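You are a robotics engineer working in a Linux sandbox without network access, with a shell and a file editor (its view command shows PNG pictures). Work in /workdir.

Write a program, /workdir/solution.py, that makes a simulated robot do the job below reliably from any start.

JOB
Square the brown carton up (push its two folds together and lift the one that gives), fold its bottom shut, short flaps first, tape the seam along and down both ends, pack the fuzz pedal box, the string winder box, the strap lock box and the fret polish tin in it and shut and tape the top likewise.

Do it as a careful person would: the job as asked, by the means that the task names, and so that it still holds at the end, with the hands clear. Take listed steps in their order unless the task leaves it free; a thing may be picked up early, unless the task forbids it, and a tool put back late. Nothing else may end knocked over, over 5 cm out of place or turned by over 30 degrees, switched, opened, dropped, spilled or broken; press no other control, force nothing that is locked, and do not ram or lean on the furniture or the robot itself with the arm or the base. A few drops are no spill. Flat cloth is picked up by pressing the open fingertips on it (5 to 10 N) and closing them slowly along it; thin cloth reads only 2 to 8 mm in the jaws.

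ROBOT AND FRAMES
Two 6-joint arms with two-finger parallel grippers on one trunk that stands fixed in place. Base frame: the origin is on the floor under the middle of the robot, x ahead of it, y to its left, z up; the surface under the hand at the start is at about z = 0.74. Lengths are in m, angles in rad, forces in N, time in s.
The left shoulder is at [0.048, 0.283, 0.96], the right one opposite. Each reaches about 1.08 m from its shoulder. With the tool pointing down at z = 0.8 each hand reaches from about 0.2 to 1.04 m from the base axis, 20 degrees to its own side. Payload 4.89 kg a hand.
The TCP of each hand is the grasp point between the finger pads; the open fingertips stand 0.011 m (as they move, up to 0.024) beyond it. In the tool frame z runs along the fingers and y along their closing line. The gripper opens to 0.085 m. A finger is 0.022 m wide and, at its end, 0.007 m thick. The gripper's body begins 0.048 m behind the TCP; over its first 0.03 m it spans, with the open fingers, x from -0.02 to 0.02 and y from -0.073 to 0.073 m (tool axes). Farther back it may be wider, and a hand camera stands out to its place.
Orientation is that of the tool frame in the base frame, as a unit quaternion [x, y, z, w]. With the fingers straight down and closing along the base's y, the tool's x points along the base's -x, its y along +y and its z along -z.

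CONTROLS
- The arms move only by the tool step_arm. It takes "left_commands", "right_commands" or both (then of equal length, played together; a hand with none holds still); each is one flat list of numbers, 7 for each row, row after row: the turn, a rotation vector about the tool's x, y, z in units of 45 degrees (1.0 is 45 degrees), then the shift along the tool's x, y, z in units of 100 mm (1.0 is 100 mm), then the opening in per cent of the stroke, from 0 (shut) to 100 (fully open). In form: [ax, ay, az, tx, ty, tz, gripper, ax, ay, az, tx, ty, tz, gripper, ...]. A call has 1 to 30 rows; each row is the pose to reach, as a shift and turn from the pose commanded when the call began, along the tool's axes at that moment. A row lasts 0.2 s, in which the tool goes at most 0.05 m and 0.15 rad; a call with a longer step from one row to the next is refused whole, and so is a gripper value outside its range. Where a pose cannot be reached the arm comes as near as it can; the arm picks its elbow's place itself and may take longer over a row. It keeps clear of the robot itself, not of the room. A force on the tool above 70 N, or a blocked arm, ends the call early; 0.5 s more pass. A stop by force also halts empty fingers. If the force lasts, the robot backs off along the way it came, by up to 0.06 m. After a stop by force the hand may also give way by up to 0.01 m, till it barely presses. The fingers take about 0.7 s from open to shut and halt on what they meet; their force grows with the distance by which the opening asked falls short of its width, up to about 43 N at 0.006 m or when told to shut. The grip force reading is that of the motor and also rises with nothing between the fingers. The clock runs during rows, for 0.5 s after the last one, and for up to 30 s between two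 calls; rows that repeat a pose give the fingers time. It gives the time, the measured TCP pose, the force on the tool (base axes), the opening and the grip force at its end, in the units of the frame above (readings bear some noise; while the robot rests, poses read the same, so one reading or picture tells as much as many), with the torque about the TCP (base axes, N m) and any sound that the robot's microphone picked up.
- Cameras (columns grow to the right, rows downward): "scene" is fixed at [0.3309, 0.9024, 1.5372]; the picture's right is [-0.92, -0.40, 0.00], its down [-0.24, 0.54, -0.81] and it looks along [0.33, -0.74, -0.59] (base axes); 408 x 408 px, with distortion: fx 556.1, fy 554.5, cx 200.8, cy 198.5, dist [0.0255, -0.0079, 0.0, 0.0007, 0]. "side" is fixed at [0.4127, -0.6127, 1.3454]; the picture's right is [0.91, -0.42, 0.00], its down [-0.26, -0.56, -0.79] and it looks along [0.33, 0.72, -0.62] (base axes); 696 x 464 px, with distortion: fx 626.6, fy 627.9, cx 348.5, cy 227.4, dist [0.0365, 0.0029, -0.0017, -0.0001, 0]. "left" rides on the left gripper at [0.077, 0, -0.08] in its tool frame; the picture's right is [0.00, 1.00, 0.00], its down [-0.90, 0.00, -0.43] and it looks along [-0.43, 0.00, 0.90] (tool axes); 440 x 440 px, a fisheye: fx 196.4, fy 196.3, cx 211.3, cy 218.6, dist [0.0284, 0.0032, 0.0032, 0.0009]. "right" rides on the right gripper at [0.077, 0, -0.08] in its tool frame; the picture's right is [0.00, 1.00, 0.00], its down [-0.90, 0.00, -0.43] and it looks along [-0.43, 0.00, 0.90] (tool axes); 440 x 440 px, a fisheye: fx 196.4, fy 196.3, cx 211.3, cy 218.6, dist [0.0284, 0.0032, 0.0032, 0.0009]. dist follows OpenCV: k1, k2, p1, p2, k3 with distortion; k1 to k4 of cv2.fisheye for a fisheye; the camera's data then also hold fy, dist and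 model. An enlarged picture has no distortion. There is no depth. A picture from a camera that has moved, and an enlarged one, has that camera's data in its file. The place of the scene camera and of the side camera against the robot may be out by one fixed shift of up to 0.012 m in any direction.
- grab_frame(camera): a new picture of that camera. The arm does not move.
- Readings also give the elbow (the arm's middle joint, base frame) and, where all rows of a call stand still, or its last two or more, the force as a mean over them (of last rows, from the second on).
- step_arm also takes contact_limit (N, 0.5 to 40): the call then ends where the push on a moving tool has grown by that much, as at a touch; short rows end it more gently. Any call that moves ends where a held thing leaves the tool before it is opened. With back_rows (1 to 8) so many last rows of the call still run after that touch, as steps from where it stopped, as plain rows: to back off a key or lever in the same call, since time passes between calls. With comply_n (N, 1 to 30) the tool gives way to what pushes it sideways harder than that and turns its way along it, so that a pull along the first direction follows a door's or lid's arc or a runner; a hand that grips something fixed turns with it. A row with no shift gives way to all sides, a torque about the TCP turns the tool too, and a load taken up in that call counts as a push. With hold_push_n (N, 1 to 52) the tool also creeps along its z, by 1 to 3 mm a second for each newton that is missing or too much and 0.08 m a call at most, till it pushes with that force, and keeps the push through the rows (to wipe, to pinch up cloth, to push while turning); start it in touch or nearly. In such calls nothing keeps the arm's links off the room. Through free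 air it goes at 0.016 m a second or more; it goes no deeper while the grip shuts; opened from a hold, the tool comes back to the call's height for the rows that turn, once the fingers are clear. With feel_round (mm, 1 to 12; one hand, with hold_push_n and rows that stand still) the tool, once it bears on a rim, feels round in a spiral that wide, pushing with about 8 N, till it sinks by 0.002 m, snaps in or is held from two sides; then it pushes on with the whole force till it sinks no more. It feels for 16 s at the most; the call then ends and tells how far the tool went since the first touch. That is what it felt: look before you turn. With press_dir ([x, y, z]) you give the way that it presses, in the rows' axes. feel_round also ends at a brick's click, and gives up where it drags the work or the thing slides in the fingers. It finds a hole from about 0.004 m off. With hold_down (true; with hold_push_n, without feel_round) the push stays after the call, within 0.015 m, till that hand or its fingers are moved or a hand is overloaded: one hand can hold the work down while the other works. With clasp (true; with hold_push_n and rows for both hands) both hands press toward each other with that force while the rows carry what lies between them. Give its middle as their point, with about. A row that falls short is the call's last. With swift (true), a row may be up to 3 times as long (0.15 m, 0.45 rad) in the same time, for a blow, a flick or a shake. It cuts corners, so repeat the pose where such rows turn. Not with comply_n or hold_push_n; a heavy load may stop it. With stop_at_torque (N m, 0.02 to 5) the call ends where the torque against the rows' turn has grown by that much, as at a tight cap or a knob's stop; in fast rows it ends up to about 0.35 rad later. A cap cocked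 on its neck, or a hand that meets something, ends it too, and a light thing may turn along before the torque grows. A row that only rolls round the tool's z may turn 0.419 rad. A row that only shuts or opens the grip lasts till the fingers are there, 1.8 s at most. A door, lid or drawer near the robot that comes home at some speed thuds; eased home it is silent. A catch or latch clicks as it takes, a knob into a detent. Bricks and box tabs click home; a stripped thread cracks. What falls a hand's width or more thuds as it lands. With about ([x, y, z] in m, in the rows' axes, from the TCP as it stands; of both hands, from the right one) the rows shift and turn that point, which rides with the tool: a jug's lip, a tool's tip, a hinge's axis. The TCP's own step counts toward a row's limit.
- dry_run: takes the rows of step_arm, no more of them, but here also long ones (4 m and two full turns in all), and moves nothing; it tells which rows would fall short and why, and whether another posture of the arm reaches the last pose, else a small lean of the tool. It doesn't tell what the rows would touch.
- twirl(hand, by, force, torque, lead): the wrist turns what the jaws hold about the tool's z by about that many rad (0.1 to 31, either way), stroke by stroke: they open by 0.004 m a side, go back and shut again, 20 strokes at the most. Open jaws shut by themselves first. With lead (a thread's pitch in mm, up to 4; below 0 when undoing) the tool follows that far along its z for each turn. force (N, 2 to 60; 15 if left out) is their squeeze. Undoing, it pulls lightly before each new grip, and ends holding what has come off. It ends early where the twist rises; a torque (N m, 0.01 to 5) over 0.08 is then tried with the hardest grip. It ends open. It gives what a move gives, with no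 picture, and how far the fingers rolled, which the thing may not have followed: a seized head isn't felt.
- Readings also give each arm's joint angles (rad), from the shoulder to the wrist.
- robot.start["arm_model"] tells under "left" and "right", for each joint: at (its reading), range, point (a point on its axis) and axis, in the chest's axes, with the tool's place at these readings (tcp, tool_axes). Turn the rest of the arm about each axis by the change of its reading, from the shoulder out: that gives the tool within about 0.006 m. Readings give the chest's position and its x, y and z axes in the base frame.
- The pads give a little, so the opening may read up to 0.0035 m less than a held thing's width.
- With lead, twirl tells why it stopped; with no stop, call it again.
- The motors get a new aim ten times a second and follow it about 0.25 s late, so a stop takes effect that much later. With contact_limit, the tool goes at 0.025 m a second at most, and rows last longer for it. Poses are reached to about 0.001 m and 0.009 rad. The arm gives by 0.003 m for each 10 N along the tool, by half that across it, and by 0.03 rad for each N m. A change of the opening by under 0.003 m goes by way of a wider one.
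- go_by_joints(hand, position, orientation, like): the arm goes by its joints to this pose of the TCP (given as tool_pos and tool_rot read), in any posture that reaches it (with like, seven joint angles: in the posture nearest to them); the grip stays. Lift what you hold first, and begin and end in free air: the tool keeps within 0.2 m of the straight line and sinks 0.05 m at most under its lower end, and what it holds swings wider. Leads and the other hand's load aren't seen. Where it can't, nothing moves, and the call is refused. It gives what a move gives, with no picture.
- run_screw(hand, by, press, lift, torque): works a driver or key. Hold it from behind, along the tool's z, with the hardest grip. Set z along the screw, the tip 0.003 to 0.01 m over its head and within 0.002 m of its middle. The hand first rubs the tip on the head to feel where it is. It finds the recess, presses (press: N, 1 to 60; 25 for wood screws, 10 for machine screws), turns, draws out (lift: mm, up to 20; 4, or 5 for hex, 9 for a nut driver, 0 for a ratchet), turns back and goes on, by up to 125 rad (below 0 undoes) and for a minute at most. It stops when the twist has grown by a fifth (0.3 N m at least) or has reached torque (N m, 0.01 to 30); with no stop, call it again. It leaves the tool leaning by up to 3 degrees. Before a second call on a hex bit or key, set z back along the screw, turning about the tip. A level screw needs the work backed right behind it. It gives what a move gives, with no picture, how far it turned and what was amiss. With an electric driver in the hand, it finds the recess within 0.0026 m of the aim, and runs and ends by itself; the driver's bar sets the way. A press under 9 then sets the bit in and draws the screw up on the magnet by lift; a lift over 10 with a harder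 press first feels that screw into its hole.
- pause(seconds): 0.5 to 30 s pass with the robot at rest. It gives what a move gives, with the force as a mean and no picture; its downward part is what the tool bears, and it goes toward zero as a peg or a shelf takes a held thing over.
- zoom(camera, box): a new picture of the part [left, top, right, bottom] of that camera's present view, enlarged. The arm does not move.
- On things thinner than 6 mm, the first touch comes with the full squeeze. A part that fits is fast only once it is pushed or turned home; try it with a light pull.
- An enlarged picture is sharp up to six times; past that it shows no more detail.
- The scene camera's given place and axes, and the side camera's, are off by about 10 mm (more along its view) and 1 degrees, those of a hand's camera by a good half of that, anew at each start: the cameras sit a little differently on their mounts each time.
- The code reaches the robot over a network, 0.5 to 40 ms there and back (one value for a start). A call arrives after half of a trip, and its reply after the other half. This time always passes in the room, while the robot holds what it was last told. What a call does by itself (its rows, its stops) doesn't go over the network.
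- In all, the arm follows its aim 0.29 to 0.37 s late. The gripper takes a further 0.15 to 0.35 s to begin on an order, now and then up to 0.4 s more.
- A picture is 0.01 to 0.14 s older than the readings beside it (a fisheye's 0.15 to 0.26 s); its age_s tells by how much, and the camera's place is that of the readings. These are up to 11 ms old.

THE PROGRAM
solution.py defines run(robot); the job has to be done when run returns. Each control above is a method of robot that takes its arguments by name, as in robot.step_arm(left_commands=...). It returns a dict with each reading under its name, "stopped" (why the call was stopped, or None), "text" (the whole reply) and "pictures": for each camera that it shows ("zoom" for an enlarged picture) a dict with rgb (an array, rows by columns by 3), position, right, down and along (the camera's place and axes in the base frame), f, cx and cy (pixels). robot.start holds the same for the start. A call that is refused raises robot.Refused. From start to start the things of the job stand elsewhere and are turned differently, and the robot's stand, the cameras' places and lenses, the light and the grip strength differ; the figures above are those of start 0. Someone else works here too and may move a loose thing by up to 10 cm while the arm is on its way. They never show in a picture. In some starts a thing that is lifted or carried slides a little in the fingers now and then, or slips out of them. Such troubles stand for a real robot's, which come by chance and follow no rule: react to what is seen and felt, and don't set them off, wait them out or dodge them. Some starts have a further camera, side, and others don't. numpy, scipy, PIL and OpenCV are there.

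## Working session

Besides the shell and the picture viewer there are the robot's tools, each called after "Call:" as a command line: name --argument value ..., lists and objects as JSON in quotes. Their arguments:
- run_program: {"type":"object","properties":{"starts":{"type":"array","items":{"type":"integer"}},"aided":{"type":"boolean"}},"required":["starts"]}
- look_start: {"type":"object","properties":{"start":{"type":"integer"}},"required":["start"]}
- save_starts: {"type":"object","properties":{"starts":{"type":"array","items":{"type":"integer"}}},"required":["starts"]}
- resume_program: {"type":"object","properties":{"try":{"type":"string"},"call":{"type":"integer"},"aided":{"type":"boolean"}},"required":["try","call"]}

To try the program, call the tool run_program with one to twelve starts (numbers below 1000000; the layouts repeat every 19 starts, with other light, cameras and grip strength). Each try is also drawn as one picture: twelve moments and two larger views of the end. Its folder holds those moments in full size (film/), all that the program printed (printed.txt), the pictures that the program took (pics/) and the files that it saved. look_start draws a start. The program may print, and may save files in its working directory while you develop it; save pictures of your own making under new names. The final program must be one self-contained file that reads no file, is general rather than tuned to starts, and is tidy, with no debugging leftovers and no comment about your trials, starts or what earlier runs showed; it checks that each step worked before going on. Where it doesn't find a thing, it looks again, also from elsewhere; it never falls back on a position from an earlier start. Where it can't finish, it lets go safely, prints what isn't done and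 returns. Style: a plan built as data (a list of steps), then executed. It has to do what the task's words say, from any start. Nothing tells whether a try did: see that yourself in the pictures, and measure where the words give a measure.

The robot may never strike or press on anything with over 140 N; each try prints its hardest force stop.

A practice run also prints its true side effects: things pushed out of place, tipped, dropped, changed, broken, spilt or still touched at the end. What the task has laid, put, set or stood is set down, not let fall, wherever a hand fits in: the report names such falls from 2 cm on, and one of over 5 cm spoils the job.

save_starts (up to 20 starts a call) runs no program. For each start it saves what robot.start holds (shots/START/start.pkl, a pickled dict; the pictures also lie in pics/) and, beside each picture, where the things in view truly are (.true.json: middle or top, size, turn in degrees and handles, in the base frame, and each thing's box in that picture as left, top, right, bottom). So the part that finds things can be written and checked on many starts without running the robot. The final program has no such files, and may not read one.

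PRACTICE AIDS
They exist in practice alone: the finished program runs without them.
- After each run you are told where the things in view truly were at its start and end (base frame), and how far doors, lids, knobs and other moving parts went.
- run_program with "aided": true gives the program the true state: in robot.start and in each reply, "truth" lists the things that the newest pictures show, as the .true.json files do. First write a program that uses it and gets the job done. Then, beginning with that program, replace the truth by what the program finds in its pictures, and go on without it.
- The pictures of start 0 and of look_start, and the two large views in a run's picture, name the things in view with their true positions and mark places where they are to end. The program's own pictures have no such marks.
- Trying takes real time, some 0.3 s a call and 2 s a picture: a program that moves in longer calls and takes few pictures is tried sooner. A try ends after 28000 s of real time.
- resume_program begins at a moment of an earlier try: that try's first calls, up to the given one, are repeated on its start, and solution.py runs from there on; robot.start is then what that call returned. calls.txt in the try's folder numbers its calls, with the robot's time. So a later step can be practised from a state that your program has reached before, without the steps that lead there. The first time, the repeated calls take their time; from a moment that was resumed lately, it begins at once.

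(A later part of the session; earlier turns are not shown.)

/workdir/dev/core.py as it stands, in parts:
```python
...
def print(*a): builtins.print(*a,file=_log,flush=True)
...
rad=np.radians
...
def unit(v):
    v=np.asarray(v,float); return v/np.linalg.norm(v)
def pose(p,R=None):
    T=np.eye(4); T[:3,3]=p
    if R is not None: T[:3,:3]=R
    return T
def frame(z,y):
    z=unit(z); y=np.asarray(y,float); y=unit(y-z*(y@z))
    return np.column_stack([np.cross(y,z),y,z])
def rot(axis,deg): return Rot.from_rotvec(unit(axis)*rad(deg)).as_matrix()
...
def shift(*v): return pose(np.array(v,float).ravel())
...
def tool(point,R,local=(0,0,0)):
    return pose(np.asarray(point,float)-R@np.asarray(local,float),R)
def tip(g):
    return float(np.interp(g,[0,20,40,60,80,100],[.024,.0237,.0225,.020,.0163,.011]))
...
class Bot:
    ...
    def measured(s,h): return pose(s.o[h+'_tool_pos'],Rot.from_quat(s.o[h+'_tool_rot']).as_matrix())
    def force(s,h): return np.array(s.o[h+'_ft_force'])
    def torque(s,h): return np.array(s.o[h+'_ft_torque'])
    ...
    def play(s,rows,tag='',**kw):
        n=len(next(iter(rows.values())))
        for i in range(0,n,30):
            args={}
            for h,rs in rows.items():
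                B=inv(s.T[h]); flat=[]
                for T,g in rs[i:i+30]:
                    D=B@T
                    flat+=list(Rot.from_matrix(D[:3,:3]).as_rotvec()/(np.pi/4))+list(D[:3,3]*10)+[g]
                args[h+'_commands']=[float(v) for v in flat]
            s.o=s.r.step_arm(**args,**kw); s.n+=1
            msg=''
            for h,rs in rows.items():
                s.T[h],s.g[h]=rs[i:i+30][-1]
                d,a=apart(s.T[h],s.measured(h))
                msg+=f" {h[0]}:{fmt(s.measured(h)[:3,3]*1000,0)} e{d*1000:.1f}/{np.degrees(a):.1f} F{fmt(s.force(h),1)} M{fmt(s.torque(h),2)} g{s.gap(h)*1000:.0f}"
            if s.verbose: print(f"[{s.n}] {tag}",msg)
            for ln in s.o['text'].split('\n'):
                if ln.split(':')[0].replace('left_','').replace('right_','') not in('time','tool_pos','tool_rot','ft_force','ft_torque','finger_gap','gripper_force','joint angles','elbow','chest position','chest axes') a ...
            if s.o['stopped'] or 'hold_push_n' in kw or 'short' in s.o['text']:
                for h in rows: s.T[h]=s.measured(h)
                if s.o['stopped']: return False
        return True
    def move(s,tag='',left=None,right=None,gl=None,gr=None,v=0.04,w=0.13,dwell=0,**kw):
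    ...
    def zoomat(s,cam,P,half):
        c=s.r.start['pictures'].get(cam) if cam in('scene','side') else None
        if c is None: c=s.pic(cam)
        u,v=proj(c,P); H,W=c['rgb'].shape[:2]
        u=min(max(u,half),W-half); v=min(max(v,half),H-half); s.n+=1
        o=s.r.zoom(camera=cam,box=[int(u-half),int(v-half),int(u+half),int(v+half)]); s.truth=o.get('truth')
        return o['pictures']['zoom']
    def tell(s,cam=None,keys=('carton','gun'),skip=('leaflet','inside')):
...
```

View /workdir/v/a.png

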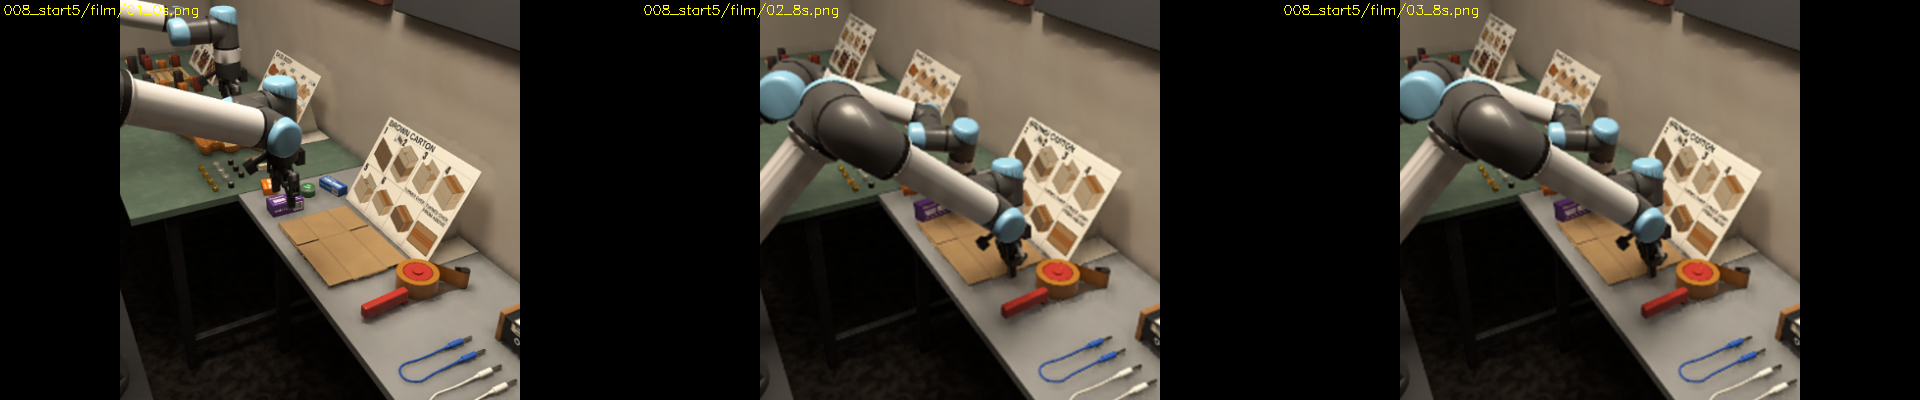

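```bash
cd /workdir; cat > dev/e1.py <<'E'
def run(robot):
    b=Bot(robot)
    C=pose([0.763,-0.03,0.74])
    def L(y,z,a=0): return C@tool([0,y,z+0.014*np.sin(rad(a))],frame([0,-np.sin(rad(a)),-np.cos(rad(a))],Y),[0,-0.007,tip(0)])
    def R(y,z,a,g=0):
        Rr=frame([0,np.sin(rad(a)),-np.cos(rad(a))],Y)
        return C@tool([0,y,z],Rr,[0,0.007,tip(g)])
    aL,aR=9,-10
    zl=-0.001; zr=0.002
    b.move('over',left=L(0.112,0.1,aL),right=R(-0.252,0.12,aR),gl=0,gr=0)
    b.move('down',left=L(0.112,zl,aL),right=R(-0.252,zr,aR),v=0.02)
    b.move('in',left=L(0.095,zl,aL),right=R(-0.235,zr,aR),v=0.003)
    b.tell('right')
    for k in range(1,14):
        b.move('push',left=L(0.095-0.002*k,zl,aL),right=R(-0.235+0.002*k,zr+0.018,aR),v=0.004);b.tell(keys=('right wall',))
        if b.force('right')[1]<-58 or [t for t in b.o['truth'] if 'wall' in t['name'] and 4<t['now']<176]: break
    def arc(a,pre,lean,drop=0.003): return R(-0.103-0.14*np.cos(rad(a))+pre,0.003+0.14*np.sin(rad(a))-drop,lean)
    b.move('lift',left=L(0.093,zl,aL),right=arc(18,0.009,-10),v=0.004);b.tell()
    b.move('lift',left=L(0.097,zl,aL),right=arc(30,0.006,-5),v=0.006);b.tell()
    b.move('lift',left=L(0.099,zl,aL),right=arc(45,0.005,0),v=0.006);b.tell()
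    b.move('lift',left=L(0.099,zl,aL),right=arc(60,0.005,0),v=0.006);b.tell('right')
    b.move('off',right=shift(0,-0.06,0)@b.T['right'],v=0.01);b.tell('right')
    b.o=robot.pause(seconds=10);b.tell()
E
./mk dev/e1.py
```

```text
(no output)
```

Call:
run_program --starts '[0]' --aided true

```text
start 0: the program ran to its end; ended at 30 s after 15 calls; force stops 0; side effects: none; picture: runs/009_start0/film.png
truly, at the start (base frame, m): brown carton middle [0.763, -0.03, 0.742], turned -90.0 degrees; fuzz pedal box middle [0.68, 0.146, 0.761], turned -159.0 degrees; brown carton inside top [0.718, -0.03, 0.813], turned -90.0 degrees; string winder box middle [0.904, 0.191, 0.755], turned -164.0 degrees; strap lock box middle [0.656, 0.241, 0.753], turned -92.0 degrees; fret polish tin middle [0.8, 0.198, 0.755], turned -60.0 degrees; bridge saddle middle [0.54, 0.355, 0.749], turned -90.0 degrees; brown carton back bottom flap middle [0.677, -0.17, 0.751], turned to 0.0 degrees (shut 90.0, open 0.0); bass knob middle [0.596, 0.355, 0.749], turned -90.0 degrees; brown carton right bottom flap middle [0.681, -0.2, 0.744], turned to -0.0 degrees (shut 90.0, open 0.0); brown carton back wall middle [0.763, -0.17, 0.751], turned to 178.0 degrees (shut 90.0, open 0.0); brown carton right wall middle [0.763, -0.2, 0.744], turned to 2.0 degrees (shut 90.0, open 0.0); bridge saddle middle [0.54, 0.41, 0.749], turned -90.0 degrees; bridge thumb nut middle [0.596, 0.41, 0.75], turned -90.0 degrees; bass knob middle [0.652, 0.41, 0.749], turned -90.0 degrees; red tape gun middle [0.809, -0.373, 0.769], turned 5.0 degrees
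truly, at the end (base frame, m): brown carton middle [0.764, -0.032, 0.742], turned -90.0 degrees; fuzz pedal box middle [0.68, 0.146, 0.761], turned -159.0 degrees; brown carton inside top [0.719, -0.032, 0.813], turned -90.0 degrees; string winder box middle [0.904, 0.191, 0.755], turned -164.0 degrees; strap lock box middle [0.656, 0.241, 0.753], turned -92.0 degrees; fret polish tin middle [0.8, 0.198, 0.755], turned -60.0 degrees; brown carton left wall middle [0.763, 0.002, 0.767], turned to 18.2 degrees (shut 90.0, open 0.0); brown carton left top flap middle [0.846, 0.002, 0.767], turned to 0.0 degrees (shut 90.0, open 0.0); brown carton left bottom flap middle [0.681, 0.002, 0.767], turned to 0.0 degrees (shut 90.0, open 0.0); brown carton right wall middle [0.764, -0.199, 0.764], turned to 18.2 degrees (shut 90.0, open 0.0); brown carton back wall middle [0.764, -0.165, 0.789], turned to 161.8 degrees (shut 90.0, open 0.0); brown carton front top flap middle [0.85, -0.032, 0.742], turned to 0.0 degrees (shut 90.0, open 0.0); brown carton front bottom flap middle [0.677, -0.032, 0.742], turned to 0.1 degrees (shut 90.0, open 0.0); brown carton right bottom flap middle [0.682, -0.199, 0.764], turned to -0.0 degrees (shut 90.0, open 0.0); brown carton back bottom flap middle [0.678, -0.165, 0.789], turned to 0.0 degrees (shut 90.0, open 0.0); brown carton right top flap middle [0.847, -0.199, 0.764], turned to -0.0 degrees (shut 90.0, open 0.0)
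truly, parts that move: brown carton back bottom flap turns from 90 (shut) to 0 (open) degrees: 0 at the start, 0 to 0 on the way, 0 at the end; brown carton right bottom flap turns from 90 (shut) to 0 (open) degrees: -0 at the start, -0 to -0 on the way, -0 at the end; brown carton back wall turns from 90 (shut) to 0 (open) degrees: 178 at the start, 120.8 to 178 on the way, 161.8 at the end; brown carton right wall turns from 90 (shut) to 0 (open) degrees: 2 at the start, 2 to 59.2 on the way, 18.2 at the end; brown carton left wall turns from 90 (shut) to 0 (open) degrees: 2 at the start, 2 to 59.2 on the way, 18.2 at the end; brown carton left top flap turns from 90 (shut) to 0 (open) degrees: 0 at the start, 0 to 0 on the way, 0 at the end; brown carton left bottom flap turns from 90 (shut) to 0 (open) degrees: 0 at the start, 0 to 0 on the way, 0 at the end; brown carton right top flap turns from 90 (shut) to 0 (open) degrees: -0 at the start, -0 to -0 on the way, -0 at the end
```

```bash
cd /workdir; d=$(./show . 4 330); tail -16 $d/log.txt
```

```text
   TRUTH riW=2
[6] push  l:(764,78,765) e6.6/0.9 F(-1.7,17.2,2.2) M(0.33,-0.03,0.05) g0 r:(764,-270,785) e5.9/1.0 F(0.2,-17.2,0.6) M(-0.35,0.01,0.02) g0
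   TRUTH riW=2
[7] push  l:(764,78,765) e8.4/1.1 F(-1.9,20.3,3.1) M(0.40,0.01,0.00) g0 r:(764,-268,785) e6.9/1.2 F(-0.6,-20.7,1.7) M(-0.42,0.02,0.02) g0
   TRUTH riW=7
[8] lift  l:(764,78,765) e4.9/0.8 F(1.0,13.2,1.4) M(0.21,-0.02,-0.04) g0 r:(763,-263,809) e3.6/0.7 F(-0.2,-13.3,1.5) M(-0.28,0.05,-0.02) g0
   TRUTH C@[0.764, -0.03, 0.742],y-90.0,t0 babo=0 bato=0 baW=163 lebo=0 leto=0 leW=17 ribo=-0 rito=-0 riW=17 red tape gun@[0.809, -0.373, 0.769],y5.0,t0
[9] lift  l:(764,80,766) e3.1/0.3 F(0.0,5.9,3.5) M(0.07,-0.03,0.07) g0 r:(764,-255,835) e2.4/0.3 F(0.3,-5.8,1.5) M(-0.14,0.01,-0.01) g0
   TRUTH C@[0.764, -0.03, 0.742],y-89.0,t0 babo=0 bato=0 baW=151 frto=0 lebo=0 leto=0 leW=29 ribo=-0 rito=-0 riW=29
[10] lift  l:(764,82,766) e3.3/0.3 F(-2.4,5.7,4.4) M(0.01,0.05,0.01) g0 r:(764,-235,864) e2.3/0.4 F(-0.3,-4.3,1.5) M(-0.08,-0.02,0.02) g0
   TRUTH C@[0.764, -0.03, 0.742],y-89.0,t0 babo=0 bato=0 baW=136 frto=0 lebo=0 leto=0 leW=44 ribo=-0 rito=-0 riW=44
[11] lift  l:(764,83,767) e4.6/0.3 F(-1.8,8.8,5.7) M(0.06,0.06,0.00) g0 r:(763,-207,887) e2.6/0.4 F(-1.0,-6.3,5.8) M(-0.09,0.04,0.04) g0
   TRUTH C@[0.764, -0.03, 0.742],y-90.0,t0 babo=0 bato=0 baW=121 frto=0 lebo=0 leto=0 leW=59 ribo=-0 rito=-0 riW=59
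[13] off  r:(762,-265,884) e1.7/0.1 F(-0.3,0.6,-0.3) M(-0.02,-0.03,-0.02) g0
   TRUTH C@[0.764, -0.032, 0.742],y-90.0,t0 babo=0 baW=162 frbo=0 frto=0 lebo=0 leto=0 leW=18 ribo=-0 rito=-0 riW=18
   TRUTH C@[0.764, -0.032, 0.742],y-90.0,t0 babo=0 baW=162 frbo=0 frto=0 lebo=0 leto=0 leW=18 ribo=-0 rito=-0 riW=18
```

```bash
cd /workdir; cat > dev/gun.py <<'E'
ROLLER=np.array([0.235,-0.0335,0.0])
def gun_grasp(tilt,x=0.03,z=0.002):
    return pose([x,0,z],frame([np.sin(rad(tilt)),0,-np.cos(rad(tilt))],Y))
def gun_at(centre,travel,lean):
    """lean>0: handle trails"""
    t=unit(travel); zg=np.cross(-Z,-t)
    xg=-Z*np.cos(rad(lean))+t*np.sin(rad(lean))
    return tool(centre,np.column_stack([xg,np.cross(zg,xg),zg]),ROLLER)
E
cat > dev/e2.py <<'E'
def run(robot):
    b=Bot(robot)
    G=pose([0.717,-0.398,0.769],rot(Z,5)); H=gun_grasp(45)
    b.move('over',right=G@H@shift(0,0,-0.1),gr=60,left=pose([0.60,0.15,0.98],frame([0.5,-0.6,-0.7],Y)),gl=0)
    b.move('down',right=G@H,v=0.02)
    b.move('grip',gr=0,dwell=4)
    b.tell('right')
    b.move('lift',right=shift(0,0,0.03)@G@H,v=0.01,dwell=5);b.tell()
    b.move('lift',right=shift(-0.05,0,0.16)@G@H,v=0.03,dwell=5);b.tell('right')
    b.move('turn',right=gun_at([0.76,-0.22,0.83],Y,0)@H,dwell=5);b.tell('right')
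    b.zoomat('left',[0.76,-0.22,0.85],80)
    b.zoomat('scene',[0.76,-0.22,0.85],100)
    print(b.o['text'])
E
./mk dev/gun.py dev/e2.py
```

```text
(no output)
```

Call:
run_program --starts '[0]' --aided true

```text
start 0: the program ran to its end; ended at 18 s after 12 calls; force stops 0; side effects: carton gun is still touched; picture: runs/010_start0/film.png
truly, at the start (base frame, m): brown carton middle [0.763, -0.03, 0.742], turned -90.0 degrees; fuzz pedal box middle [0.68, 0.146, 0.761], turned -159.0 degrees; brown carton inside top [0.718, -0.03, 0.813], turned -90.0 degrees; string winder box middle [0.904, 0.191, 0.755], turned -164.0 degrees; strap lock box middle [0.656, 0.241, 0.753], turned -92.0 degrees; fret polish tin middle [0.8, 0.198, 0.755], turned -60.0 degrees; bridge saddle middle [0.54, 0.355, 0.749], turned -90.0 degrees; brown carton back bottom flap middle [0.677, -0.17, 0.751], turned to 0.0 degrees (shut 90.0, open 0.0); bass knob middle [0.596, 0.355, 0.749], turned -90.0 degrees; brown carton right bottom flap middle [0.681, -0.2, 0.744], turned to -0.0 degrees (shut 90.0, open 0.0); brown carton back wall middle [0.763, -0.17, 0.751], turned to 178.0 degrees (shut 90.0, open 0.0); brown carton right wall middle [0.763, -0.2, 0.744], turned to 2.0 degrees (shut 90.0, open 0.0); bridge saddle middle [0.54, 0.41, 0.749], turned -90.0 degrees; bridge thumb nut middle [0.596, 0.41, 0.75], turned -90.0 degrees; bass knob middle [0.652, 0.41, 0.749], turned -90.0 degrees; red tape gun middle [0.809, -0.373, 0.769], turned 5.0 degrees
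truly, at the end (base frame, m): brown carton middle [0.763, -0.03, 0.742], turned -90.0 degrees; fuzz pedal box middle [0.68, 0.146, 0.761], turned -159.0 degrees; brown carton inside top [0.718, -0.03, 0.813], turned -90.0 degrees; string winder box middle [0.904, 0.191, 0.755], turned -164.0 degrees; strap lock box middle [0.656, 0.241, 0.753], turned -92.0 degrees; fret polish tin middle [0.8, 0.198, 0.755], turned -60.0 degrees; red tape gun middle [0.76, -0.267, 0.97], turned 111.0 degrees; brown carton left bottom flap middle [0.681, 0.0, 0.748], turned to 0.0 degrees (shut 90.0, open 0.0); brown carton right wall middle [0.763, -0.2, 0.744], turned to 2.0 degrees (shut 90.0, open 0.0); brown carton back wall middle [0.763, -0.17, 0.751], turned to 178.0 degrees (shut 90.0, open 0.0); brown carton right bottom flap middle [0.681, -0.2, 0.744], turned to -0.0 degrees (shut 90.0, open 0.0); brown carton back bottom flap middle [0.677, -0.17, 0.751], turned to 0.0 degrees (shut 90.0, open 0.0); brown carton right top flap middle [0.845, -0.2, 0.744], turned to -0.0 degrees (shut 90.0, open 0.0); brown carton front bottom flap middle [0.677, -0.03, 0.742], turned to 0.0 degrees (shut 90.0, open 0.0); bass knob middle [0.596, 0.355, 0.749], turned -90.0 degrees; brown carton back top flap middle [0.849, -0.17, 0.751], turned to 0.0 degrees (shut 90.0, open 0.0)
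truly, parts that move: brown carton back bottom flap turns from 90 (shut) to 0 (open) degrees: 0 at the start, 0 to 0 on the way, 0 at the end; brown carton right bottom flap turns from 90 (shut) to 0 (open) degrees: -0 at the start, -0 to -0 on the way, -0 at the end; brown carton back wall turns from 90 (shut) to 0 (open) degrees: 178 at the start, 178 to 178 on the way, 178 at the end; brown carton right wall turns from 90 (shut) to 0 (open) degrees: 2 at the start, 2 to 2 on the way, 2 at the end; brown carton right top flap turns from 90 (shut) to 0 (open) degrees: -0 at the start, -0 to -0 on the way, -0 at the end; brown carton left bottom flap turns from 90 (shut) to 0 (open) degrees: 0 at the start, 0 to 0 on the way, 0 at the end; brown carton back top flap turns from 90 (shut) to 0 (open) degrees: 0 at the start, 0 to 0 on the way, 0 at the end; brown carton front bottom flap turns from 90 (shut) to 0 (open) degrees: 0 at the start, 0 to 0 on the way, 0 at the end
```

```bash
cd /workdir; d=$(./show . 6 300); cat $d/log.txt | sed 's/ba[bt]o=[-0-9]* //g' | head -22
```

```text
[1] over  l:(600,150,980) e0.3/0.2 F(1.1,-0.5,-0.6) M(0.00,-0.03,-0.01) g0 r:(676,-401,844) e2.7/0.3 F(0.8,-0.8,-0.3) M(0.00,0.00,0.00) g51
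[2] down  r:(747,-395,772) e1.6/0.2 F(0.3,0.0,-0.6) M(-0.01,-0.02,0.00) g51
[3] grip  r:(747,-395,772) e1.4/0.3 F(0.3,-1.2,0.3) M(-0.03,-0.18,-0.02) g22
    >> left_mean force: [-0.19, -0.03, -0.06]
    >> right_mean force: [-0.03, -0.01, 0.61]
   TRUTH C@[0.763, -0.03, 0.742],y-90.0,t0 baW=178 ribo=-0 rito=-0 riW=2 red tape gun@[0.809, -0.372, 0.769],y5.0,t0
[5] lift  r:(747,-395,801) e0.8/0.1 F(0.7,0.6,-3.8) M(-0.15,0.33,0.02) g22
    >> left_mean force: [0.01, 0.08, 0.0]
    >> right_mean force: [-0.23, 0.06, -4.3]
   TRUTH C@[0.763, -0.03, 0.742],y-90.0,t0 baW=178 ribo=-0 rito=-0 riW=2 red tape gun@[0.809, -0.372, 0.798],y5.0,t0
[6] lift  r:(696,-395,931) e0.8/0.1 F(-0.8,0.6,-4.8) M(-0.12,0.35,-0.03) g22
    >> left_mean force: [-0.16, -0.04, 0.06]
    >> right_mean force: [0.08, -0.15, -4.03]
   TRUTH C@[0.763, -0.03, 0.742],y-90.0,t0 baW=178 lebo=0 ribo=-0 rito=-0 riW=2 red tape gun@[0.758, -0.372, 0.928],y5.0,t0
[8] turn  r:(758,-251,1034) e2.8/1.8 F(-0.1,0.3,-5.1) M(0.07,0.02,0.01) g22
    >> left_mean force: [0.13, 0.09, -0.03]
    >> right_mean force: [0.19, 0.04, -4.12]
    >> right hand out of reach, approached as far as the arm can: row 28 (row 28: joint 6 at its end (1 is at the shoulder); short by 0.003 m and 0.035 rad)
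   TRUTH C@[0.763, -0.03, 0.742],y-90.0,t0 baW=178 frbo=0 lebo=0 ribo=-0 rito=-0 riW=2 red tape gun@[0.76, -0.267, 0.97],y111.0,t90
time: 17.4
left_tool_pos: [0.5998, 0.1499, 0.9801]
left_tool_rot: [0.093, 0.909, -0.286, 0.29]
```

View /workdir/v/a.png

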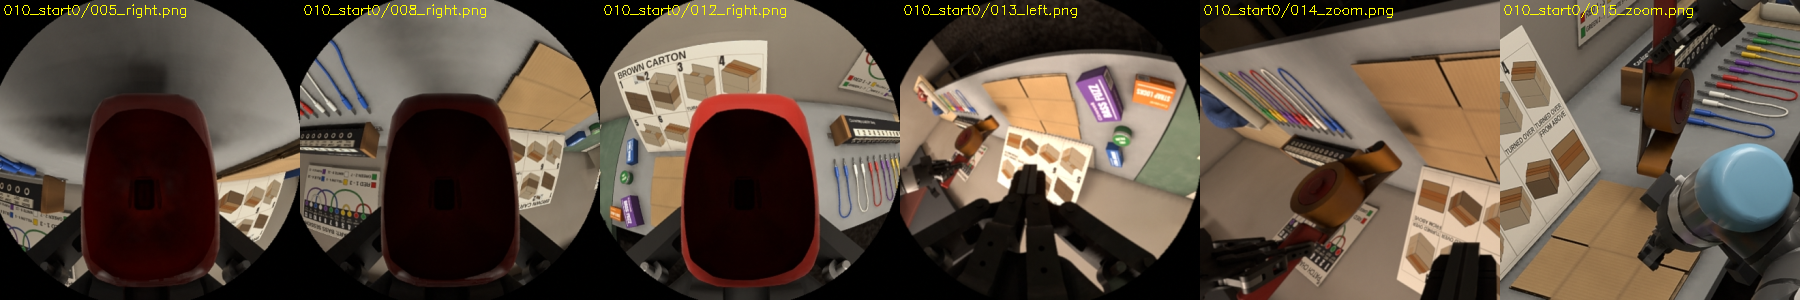

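```bash
cd /workdir; sed -i "s/'chest position','chest axes') and/'chest position','chest axes','mean force','stops so far') and/" dev/core.py
python3 - <<'E'
s=open('/workdir/dev/core.py').read()
s=s.replace("    def force(s,h): return np.array(s.o[h+'_ft_force'])","    def force(s,h): return np.array(s.o.get(h+'_mean force',s.o[h+'_ft_force']))")
open('/workdir/dev/core.py','w').write(s)
E
cat > dev/e2.py <<'E'
def run(robot):
    b=Bot(robot,dict(left=0,right=0))
    H=gun_grasp(45); t=unit([-1,1,0]); P=np.array([0.83,-0.22,0.765])
    RL=frame([0.3,-0.7,-0.7],[1,0,0.3])
    b.move('turn',right=gun_at(P+0.08*Z,t,0)@H,left=tool([0.80,0.02,0.79],RL,[0,0,.024]),dwell=3)
    b.move('hold',left=tool([0.80,0.02,0.74],RL,[0,0,.024]),v=0.005,contact_limit=10)
    b.move('hold',left=shift(0,0,-0.003)@b.T['left'],dwell=3)
    b.move('down',right=gun_at(P+0.01*Z,t,0)@H,dwell=3)
    b.move('touch',right=gun_at(P-0.01*Z,t,0)@H,v=0.003,contact_limit=4)
    b.move('press',right=shift(0,0,-0.002)@b.T['right'],dwell=3)
    for k in range(4):
        b.move('roll',right=shift(t*0.025)@b.T['right'],v=0.005,dwell=3)
        if k in(0,3): b.zoomat('left',P+t*0.05,60)
    b.move('up',right=shift(0,0,0.02)@b.T['right'],v=0.005,dwell=3); b.zoomat('left',P+t*0.05,60)
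    b.move('on',right=shift(t*0.04)@b.T['right'],v=0.005,dwell=3); b.zoomat('left',P+t*0.07,80)
    b.move('back',right=shift(-t*0.02)@b.T['right'],v=0.005,dwell=3); b.zoomat('left',P+t*0.07,80)
    b.move('up',right=shift(0,0,0.06)@b.T['right'],v=0.005,dwell=3); b.zoomat('left',P+t*0.07,80)
    print([t['name'] for t in b.truth])
E
./mk dev/gun.py dev/e2.py
```

```text
(no output)
```

Call:
resume_program --try "010_start0" --call 7 --aided true

```text
start 0: the program ran to its end; ended at 46 s after 26 calls; force stops 0; side effects: gear carton left is still touched; carton gun is still touched; picture: runs/011_start0/film.png
truly, at the start (base frame, m): brown carton middle [0.763, -0.03, 0.742], turned -90.0 degrees; fuzz pedal box middle [0.68, 0.146, 0.761], turned -159.0 degrees; brown carton inside top [0.718, -0.03, 0.813], turned -90.0 degrees; string winder box middle [0.904, 0.191, 0.755], turned -164.0 degrees; strap lock box middle [0.656, 0.241, 0.753], turned -92.0 degrees; fret polish tin middle [0.8, 0.198, 0.755], turned -60.0 degrees; bridge saddle middle [0.54, 0.355, 0.749], turned -90.0 degrees; brown carton back bottom flap middle [0.677, -0.17, 0.751], turned to 0.0 degrees (shut 90.0, open 0.0); bass knob middle [0.596, 0.355, 0.749], turned -90.0 degrees; brown carton right bottom flap middle [0.681, -0.2, 0.744], turned to -0.0 degrees (shut 90.0, open 0.0); brown carton back wall middle [0.763, -0.17, 0.751], turned to 178.0 degrees (shut 90.0, open 0.0); brown carton right wall middle [0.763, -0.2, 0.744], turned to 2.0 degrees (shut 90.0, open 0.0); bridge saddle middle [0.54, 0.41, 0.749], turned -90.0 degrees; bridge thumb nut middle [0.596, 0.41, 0.75], turned -90.0 degrees; bass knob middle [0.652, 0.41, 0.749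], turned -90.0 degrees; red tape gun middle [0.809, -0.373, 0.769], turned 5.0 degrees
truly, at the end (base frame, m): brown carton middle [0.763, -0.03, 0.742], turned -90.0 degrees; fuzz pedal box middle [0.68, 0.146, 0.761], turned -159.0 degrees; brown carton inside top [0.718, -0.03, 0.813], turned -90.0 degrees; string winder box middle [0.904, 0.191, 0.755], turned -164.0 degrees; strap lock box middle [0.656, 0.241, 0.753], turned -92.0 degrees; fret polish tin middle [0.8, 0.198, 0.755], turned -60.0 degrees; brown carton left wall middle [0.763, 0.0, 0.748], turned to 2.0 degrees (shut 90.0, open 0.0); brown carton left top flap middle [0.846, 0.0, 0.748], turned to 0.0 degrees (shut 90.0, open 0.0); red tape gun middle [0.783, -0.17, 0.982], turned 115.0 degrees; brown carton front top flap middle [0.849, -0.03, 0.742], turned to 0.1 degrees (shut 90.0, open 0.0); brown carton left bottom flap middle [0.681, 0.0, 0.748], turned to 0.0 degrees (shut 90.0, open 0.0); brown carton front bottom flap middle [0.677, -0.03, 0.742], turned to 0.0 degrees (shut 90.0, open 0.0); brown carton back wall middle [0.763, -0.17, 0.751], turned to 178.0 degrees (shut 90.0, open 0.0); brown carton back top flap middle [0.849, -0.17, 0.75], turned to 0.4 degrees (shut 90.0, open 0.0); brown carton back bottom flap middle [0.677, -0.17, 0.751], turned to 0.0 degrees (shut 90.0, open 0.0); brown carton right wall middle [0.763, -0.2, 0.744], turned to 2.0 degrees (shut 90.0, open 0.0)
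truly, parts that move: brown carton back bottom flap turns from 90 (shut) to 0 (open) degrees: 0 at the start, 0 to 0 on the way, 0 at the end; brown carton right bottom flap turns from 90 (shut) to 0 (open) degrees: -0 at the start, -0 to -0 on the way, -0 at the end; brown carton back wall turns from 90 (shut) to 0 (open) degrees: 178 at the start, 178 to 178 on the way, 178 at the end; brown carton right wall turns from 90 (shut) to 0 (open) degrees: 2 at the start, 2 to 2 on the way, 2 at the end; brown carton right top flap turns from 90 (shut) to 0 (open) degrees: -0 at the start, -0 to -0 on the way, 0 at the end; brown carton left bottom flap turns from 90 (shut) to 0 (open) degrees: 0 at the start, 0 to 0 on the way, 0 at the end; brown carton back top flap turns from 90 (shut) to 0 (open) degrees: 0 at the start, 0 to 0.5 on the way, 0.4 at the end; brown carton left wall turns from 90 (shut) to 0 (open) degrees: 2 at the start, 2 to 2 on the way, 2 at the end
```

```bash
cd /workdir; d=$(./show zoom 3 400); cat $d/log.txt | cut -c1-220
```

```text
[1] turn  l:(793,37,808) e1.9/0.4 F(0.3,-0.1,-0.1) M(0.01,0.01,0.00) g0 r:(853,-246,1051) e1.8/0.4 F(0.1,-0.4,-3.9) M(0.06,0.05,-0.02) g22
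[2] hold  l:(794,36,773) e16.9/0.5 F(0.1,0.0,1.8) M(-0.01,0.03,-0.02) g0
    >> stopped in row 10 (left hand): the force on the tool changed by as much as was asked; the commanded pose now lies on the row's line, as far along as the tool got
[3] hold  l:(794,36,772) e2.1/0.2 F(-1.2,0.2,7.0) M(-0.06,-0.05,-0.05) g0
[4] down  r:(853,-247,980) e1.7/0.4 F(0.0,-0.1,-4.5) M(0.06,0.04,0.01) g22
[5] touch  r:(853,-246,969) e9.2/0.3 F(-0.7,0.4,-2.1) M(0.08,0.10,0.00) g22
    >> stopped in row 7 (right hand): the force on the tool changed by as much as was asked; the commanded pose now lies on the row's line, as far along as the tool got
[6] press  r:(853,-246,968) e1.3/0.2 F(0.5,-0.1,1.0) M(0.10,0.11,0.00) g22
[7] roll  r:(834,-228,969) e2.2/0.2 F(0.5,-0.8,3.5) M(0.07,0.13,0.02) g22
[10] roll  r:(818,-211,969) e1.8/0.1 F(0.2,-0.7,2.8) M(0.06,0.16,0.02) g22
[11] roll  r:(800,-193,969) e2.0/0.2 F(0.8,-0.6,3.0) M(0.07,0.09,0.04) g22
[12] roll  r:(783,-175,969) e1.7/0.2 F(0.2,-0.4,2.7) M(0.14,0.12,0.00) g22
[15] up  r:(784,-175,988) e1.2/0.1 F(0.0,0.2,-4.2) M(0.05,0.06,0.01) g22
[18] on  r:(755,-147,987) e0.7/0.1 F(-0.1,0.2,-4.1) M(0.08,0.07,-0.02) g22
[21] back  r:(768,-161,987) e0.4/0.1 F(0.1,0.2,-4.0) M(0.05,0.05,-0.01) g22
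[24] up  r:(768,-161,1046) e1.2/0.1 F(0.1,-0.1,-4.3) M(0.05,0.02,-0.03) g22
['brown carton', 'fuzz pedal box', 'brown carton inside', 'string winder box', 'strap lock box', 'fret polish tin', 'brown carton left wall', 'brown carton left top flap', 'red tape gun', 'brown carton front top flap', '
```

View /workdir/v/a.png

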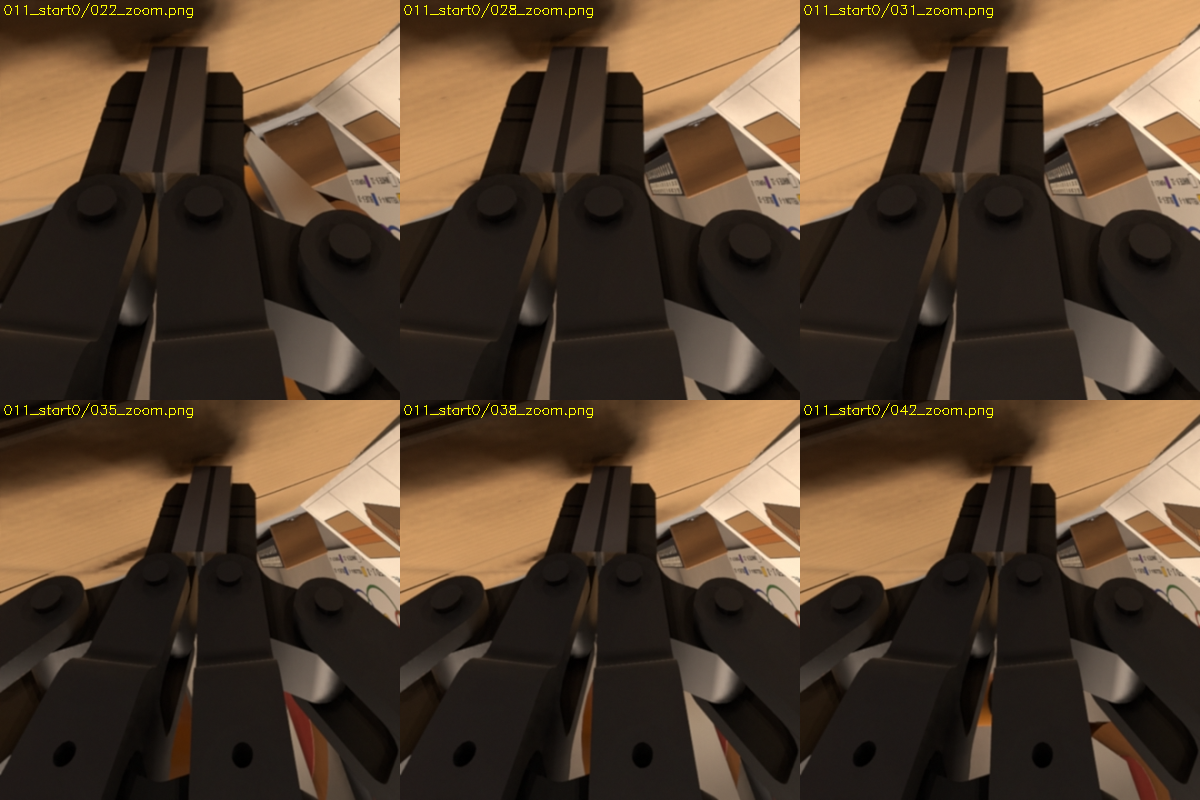

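```bash
cd /workdir; python3 -c "
import cv2
im=cv2.imread('runs/011_start0/film.png');print(im.shape)
cv2.imwrite('v/a.png',im)"
```

```text
(1000, 1280, 3)
```

View /workdir/v/a.png

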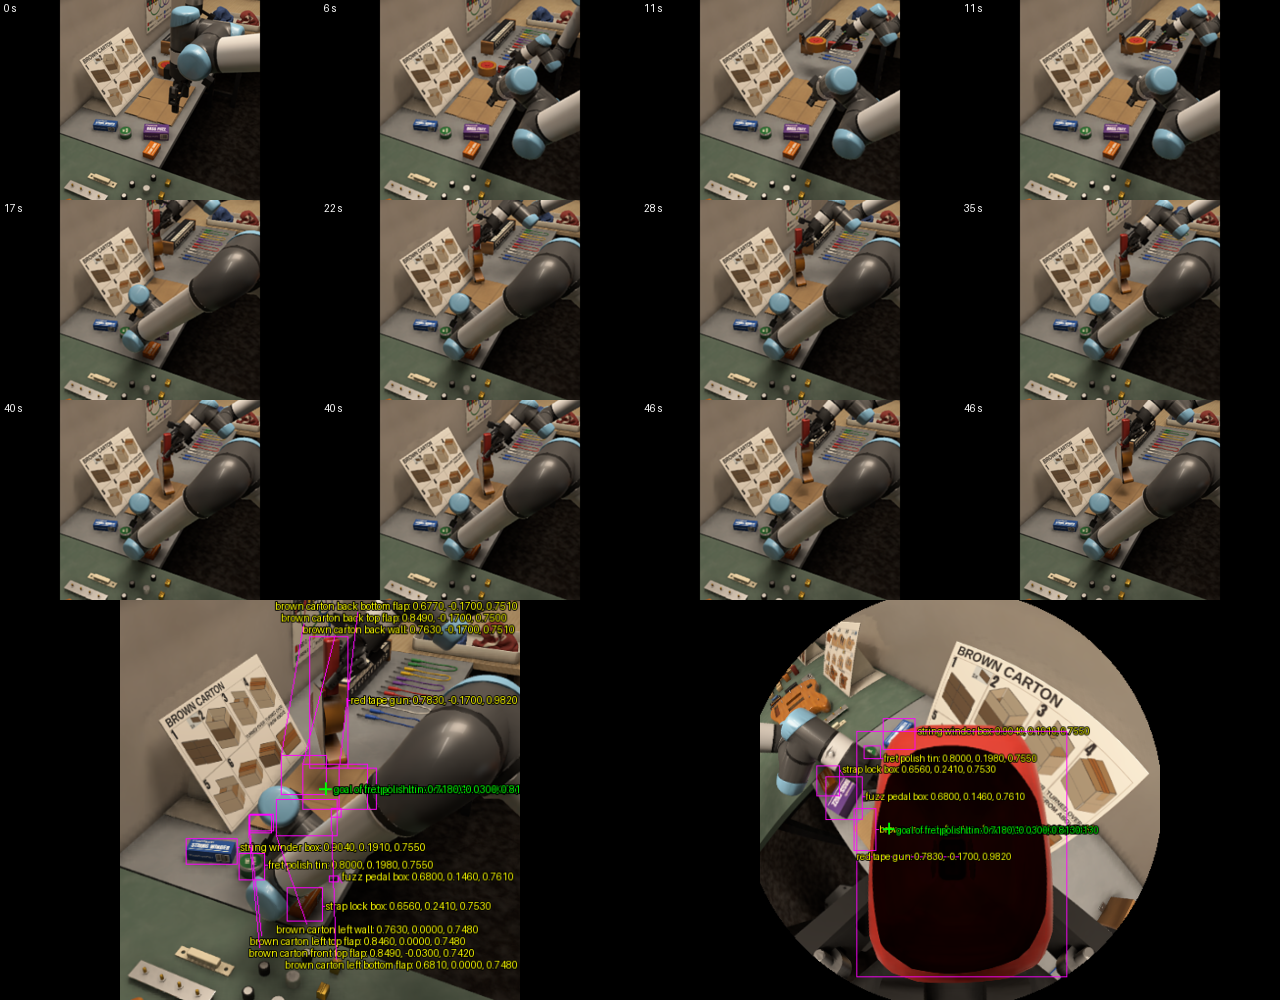

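```bash
cd /workdir; cat > dev/e2.py <<'E'
def run(robot):
    b=Bot(robot,dict(left=0,right=0))
    H=gun_grasp(45); t=-X; P=np.array([0.765,0.0,0.762])
    RL=frame([0.5,-0.5,-0.7],[1,1,0]); 
    b.move('turn',right=gun_at(P+0.08*Z,t,0)@H,left=pose([0.70,0.13,0.87],RL),gl=100,dwell=3)
    b.move('down',right=gun_at(P+0.01*Z,t,0)@H,dwell=3)
    b.move('touch',right=gun_at(P-0.01*Z,t,0)@H,v=0.003,contact_limit=4)
    b.move('press',right=shift(0,0,-0.006)@b.T['right'],dwell=3)
    b.zoomat('left',P,70)
    for k in range(3):
        b.move('roll',right=shift(t*0.02)@b.T['right'],v=0.005,dwell=3)
    b.zoomat('left',P,70)
    b.move('up',right=shift(0,0,0.03)@b.T['right'],v=0.005,dwell=3); b.zoomat('left',P,70)
    b.move('down',right=gun_at(P+0.01*Z,t,33)@H,dwell=3)
    b.move('touch',right=gun_at(P-0.01*Z,t,33)@H,v=0.003,contact_limit=4)
    b.move('press',right=shift(0,0,-0.006)@b.T['right'],dwell=3)
    b.zoomat('left',P,70)
    for k in range(3):
        b.move('roll',right=shift(t*0.02)@b.T['right'],v=0.005,dwell=3)
    b.zoomat('left',P,70)
    b.move('up',right=shift(0,0,0.03)@b.T['right'],v=0.005,dwell=3); b.zoomat('left',P,70)
E
./mk dev/gun.py dev/e2.py
```

```text
(no output)
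```

Call:
resume_program --try "010_start0" --call 7

```text
start 0: the program ran to its end; ended at 43 s after 27 calls; force stops 0; side effects: carton gun is still touched; picture: runs/012_start0/film.png
truly, at the start (base frame, m): brown carton middle [0.763, -0.03, 0.742], turned -90.0 degrees; fuzz pedal box middle [0.68, 0.146, 0.761], turned -159.0 degrees; brown carton inside top [0.718, -0.03, 0.813], turned -90.0 degrees; string winder box middle [0.904, 0.191, 0.755], turned -164.0 degrees; strap lock box middle [0.656, 0.241, 0.753], turned -92.0 degrees; fret polish tin middle [0.8, 0.198, 0.755], turned -60.0 degrees; bridge saddle middle [0.54, 0.355, 0.749], turned -90.0 degrees; brown carton back bottom flap middle [0.677, -0.17, 0.751], turned to 0.0 degrees (shut 90.0, open 0.0); bass knob middle [0.596, 0.355, 0.749], turned -90.0 degrees; brown carton right bottom flap middle [0.681, -0.2, 0.744], turned to -0.0 degrees (shut 90.0, open 0.0); brown carton back wall middle [0.763, -0.17, 0.751], turned to 178.0 degrees (shut 90.0, open 0.0); brown carton right wall middle [0.763, -0.2, 0.744], turned to 2.0 degrees (shut 90.0, open 0.0); bridge saddle middle [0.54, 0.41, 0.749], turned -90.0 degrees; bridge thumb nut middle [0.596, 0.41, 0.75], turned -90.0 degrees; bass knob middle [0.652, 0.41, 0.749], turned -90.0 degrees; red tape gun middle [0.809, -0.373, 0.769], turned 5.0 degrees
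truly, at the end (base frame, m): brown carton middle [0.763, -0.03, 0.742], turned -90.0 degrees; fuzz pedal box middle [0.68, 0.146, 0.761], turned -159.0 degrees; brown carton inside top [0.718, -0.03, 0.813], turned -90.0 degrees; string winder box middle [0.904, 0.191, 0.755], turned -164.0 degrees; strap lock box middle [0.656, 0.241, 0.753], turned -92.0 degrees; fret polish tin middle [0.8, 0.198, 0.755], turned -60.0 degrees; red tape gun middle [0.789, 0.001, 0.9], turned 180.0 degrees; brown carton left bottom flap middle [0.681, 0.0, 0.748], turned to 0.4 degrees (shut 90.0, open 0.0); brown carton left wall middle [0.763, 0.0, 0.748], turned to 2.0 degrees (shut 90.0, open 0.0); brown carton front bottom flap middle [0.677, -0.03, 0.742], turned to 0.0 degrees (shut 90.0, open 0.0); brown carton left top flap middle [0.845, 0.0, 0.748], turned to 0.0 degrees (shut 90.0, open 0.0); brown carton front top flap middle [0.849, -0.03, 0.742], turned to 0.0 degrees (shut 90.0, open 0.0); carton leaflet middle [1.0, -0.1, 0.873], turned -90.0 degrees; brown carton back wall middle [0.763, -0.17, 0.751], turned to 178.0 degrees (shut 90.0, open 0.0); brown carton back top flap middle [0.849, -0.17, 0.751], turned to 0.0 degrees (shut 90.0, open 0.0); bass knob middle [0.596, 0.355, 0.749], turned -90.0 degrees
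truly, parts that move: brown carton back bottom flap turns from 90 (shut) to 0 (open) degrees: 0 at the start, 0 to 0 on the way, 0 at the end; brown carton right bottom flap turns from 90 (shut) to 0 (open) degrees: -0 at the start, -0 to -0 on the way, -0 at the end; brown carton back wall turns from 90 (shut) to 0 (open) degrees: 178 at the start, 178 to 178 on the way, 178 at the end; brown carton right wall turns from 90 (shut) to 0 (open) degrees: 2 at the start, 2 to 2 on the way, 2 at the end; brown carton left bottom flap turns from 90 (shut) to 0 (open) degrees: 0 at the start, 0 to 0.4 on the way, 0.4 at the end; brown carton front bottom flap turns from 90 (shut) to 0 (open) degrees: 0 at the start, 0 to 0.1 on the way, 0 at the end; brown carton left wall turns from 90 (shut) to 0 (open) degrees: 2 at the start, 2 to 2 on the way, 2 at the end; brown carton left top flap turns from 90 (shut) to 0 (open) degrees: 0 at the start, 0 to 0 on the way, 0 at the end
```

```bash
cd /workdir; d=$(./show zoom 3 400); cat $d/log.txt | cut -c1-180 | grep -v stopped
```

```text
[1] turn  l:(701,130,870) e0.9/0.3 F(0.1,0.1,-0.1) M(0.01,0.00,-0.02) g85 r:(798,-2,1048) e1.5/0.4 F(0.2,0.7,-3.6) M(-0.06,0.08,-0.01) g22
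[2] down  r:(800,-2,978) e1.7/0.3 F(0.0,0.3,-4.5) M(-0.03,0.08,0.01) g22
[3] touch  r:(800,-2,967) e10.5/0.2 F(-0.5,0.2,-3.5) M(-0.06,0.07,0.02) g22
[4] press  r:(800,-2,967) e5.7/0.1 F(0.7,0.4,7.0) M(-0.06,0.26,0.00) g22
[7] roll  r:(780,-3,967) e6.0/0.3 F(1.1,0.7,7.8) M(-0.04,0.19,-0.04) g22
[8] roll  r:(759,-2,967) e5.4/0.2 F(0.8,0.3,6.3) M(-0.10,0.20,-0.02) g22
[9] roll  r:(738,-2,967) e5.9/0.2 F(1.0,0.4,7.3) M(-0.06,0.18,0.01) g22
[12] up  r:(738,-3,992) e1.7/0.1 F(0.2,-0.1,-4.3) M(-0.01,0.13,-0.01) g22
[15] down  r:(861,-2,941) e46.5/8.7 F(0.0,0.1,-4.5) M(-0.02,-0.08,0.01) g22
    >> right hand out of reach, approached as far as the arm can: row 4 (row 4: joint 3 at its end (1 is at the shoulder); short by 0.011 m and 0.035 rad)
[16] touch  r:(861,-2,940) e55.6/8.2 F(1.5,0.3,-4.8) M(-0.01,-0.10,0.01) g22
    >> right hand out of reach, approached as far as the arm can: row 2 (row 2: joint 3 at its end (1 is at the shoulder); short by 0.004 m and 0.017 rad)
[17] press  r:(861,-2,935) e1.3/0.2 F(0.0,0.3,-4.1) M(-0.02,-0.07,0.03) g22
[20] roll  r:(841,-3,935) e1.5/0.2 F(0.2,-0.1,-4.2) M(-0.01,-0.10,0.00) g22
[21] roll  r:(821,-3,935) e1.5/0.2 F(0.1,-0.1,-4.4) M(-0.02,-0.08,0.01) g22
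[22] roll  r:(801,-2,934) e0.8/0.2 F(0.3,0.2,-4.1) M(-0.03,-0.10,0.00) g22
[25] up  r:(801,-3,965) e1.3/0.2 F(-0.0,-0.0,-3.8) M(-0.03,-0.12,0.02) g22
```

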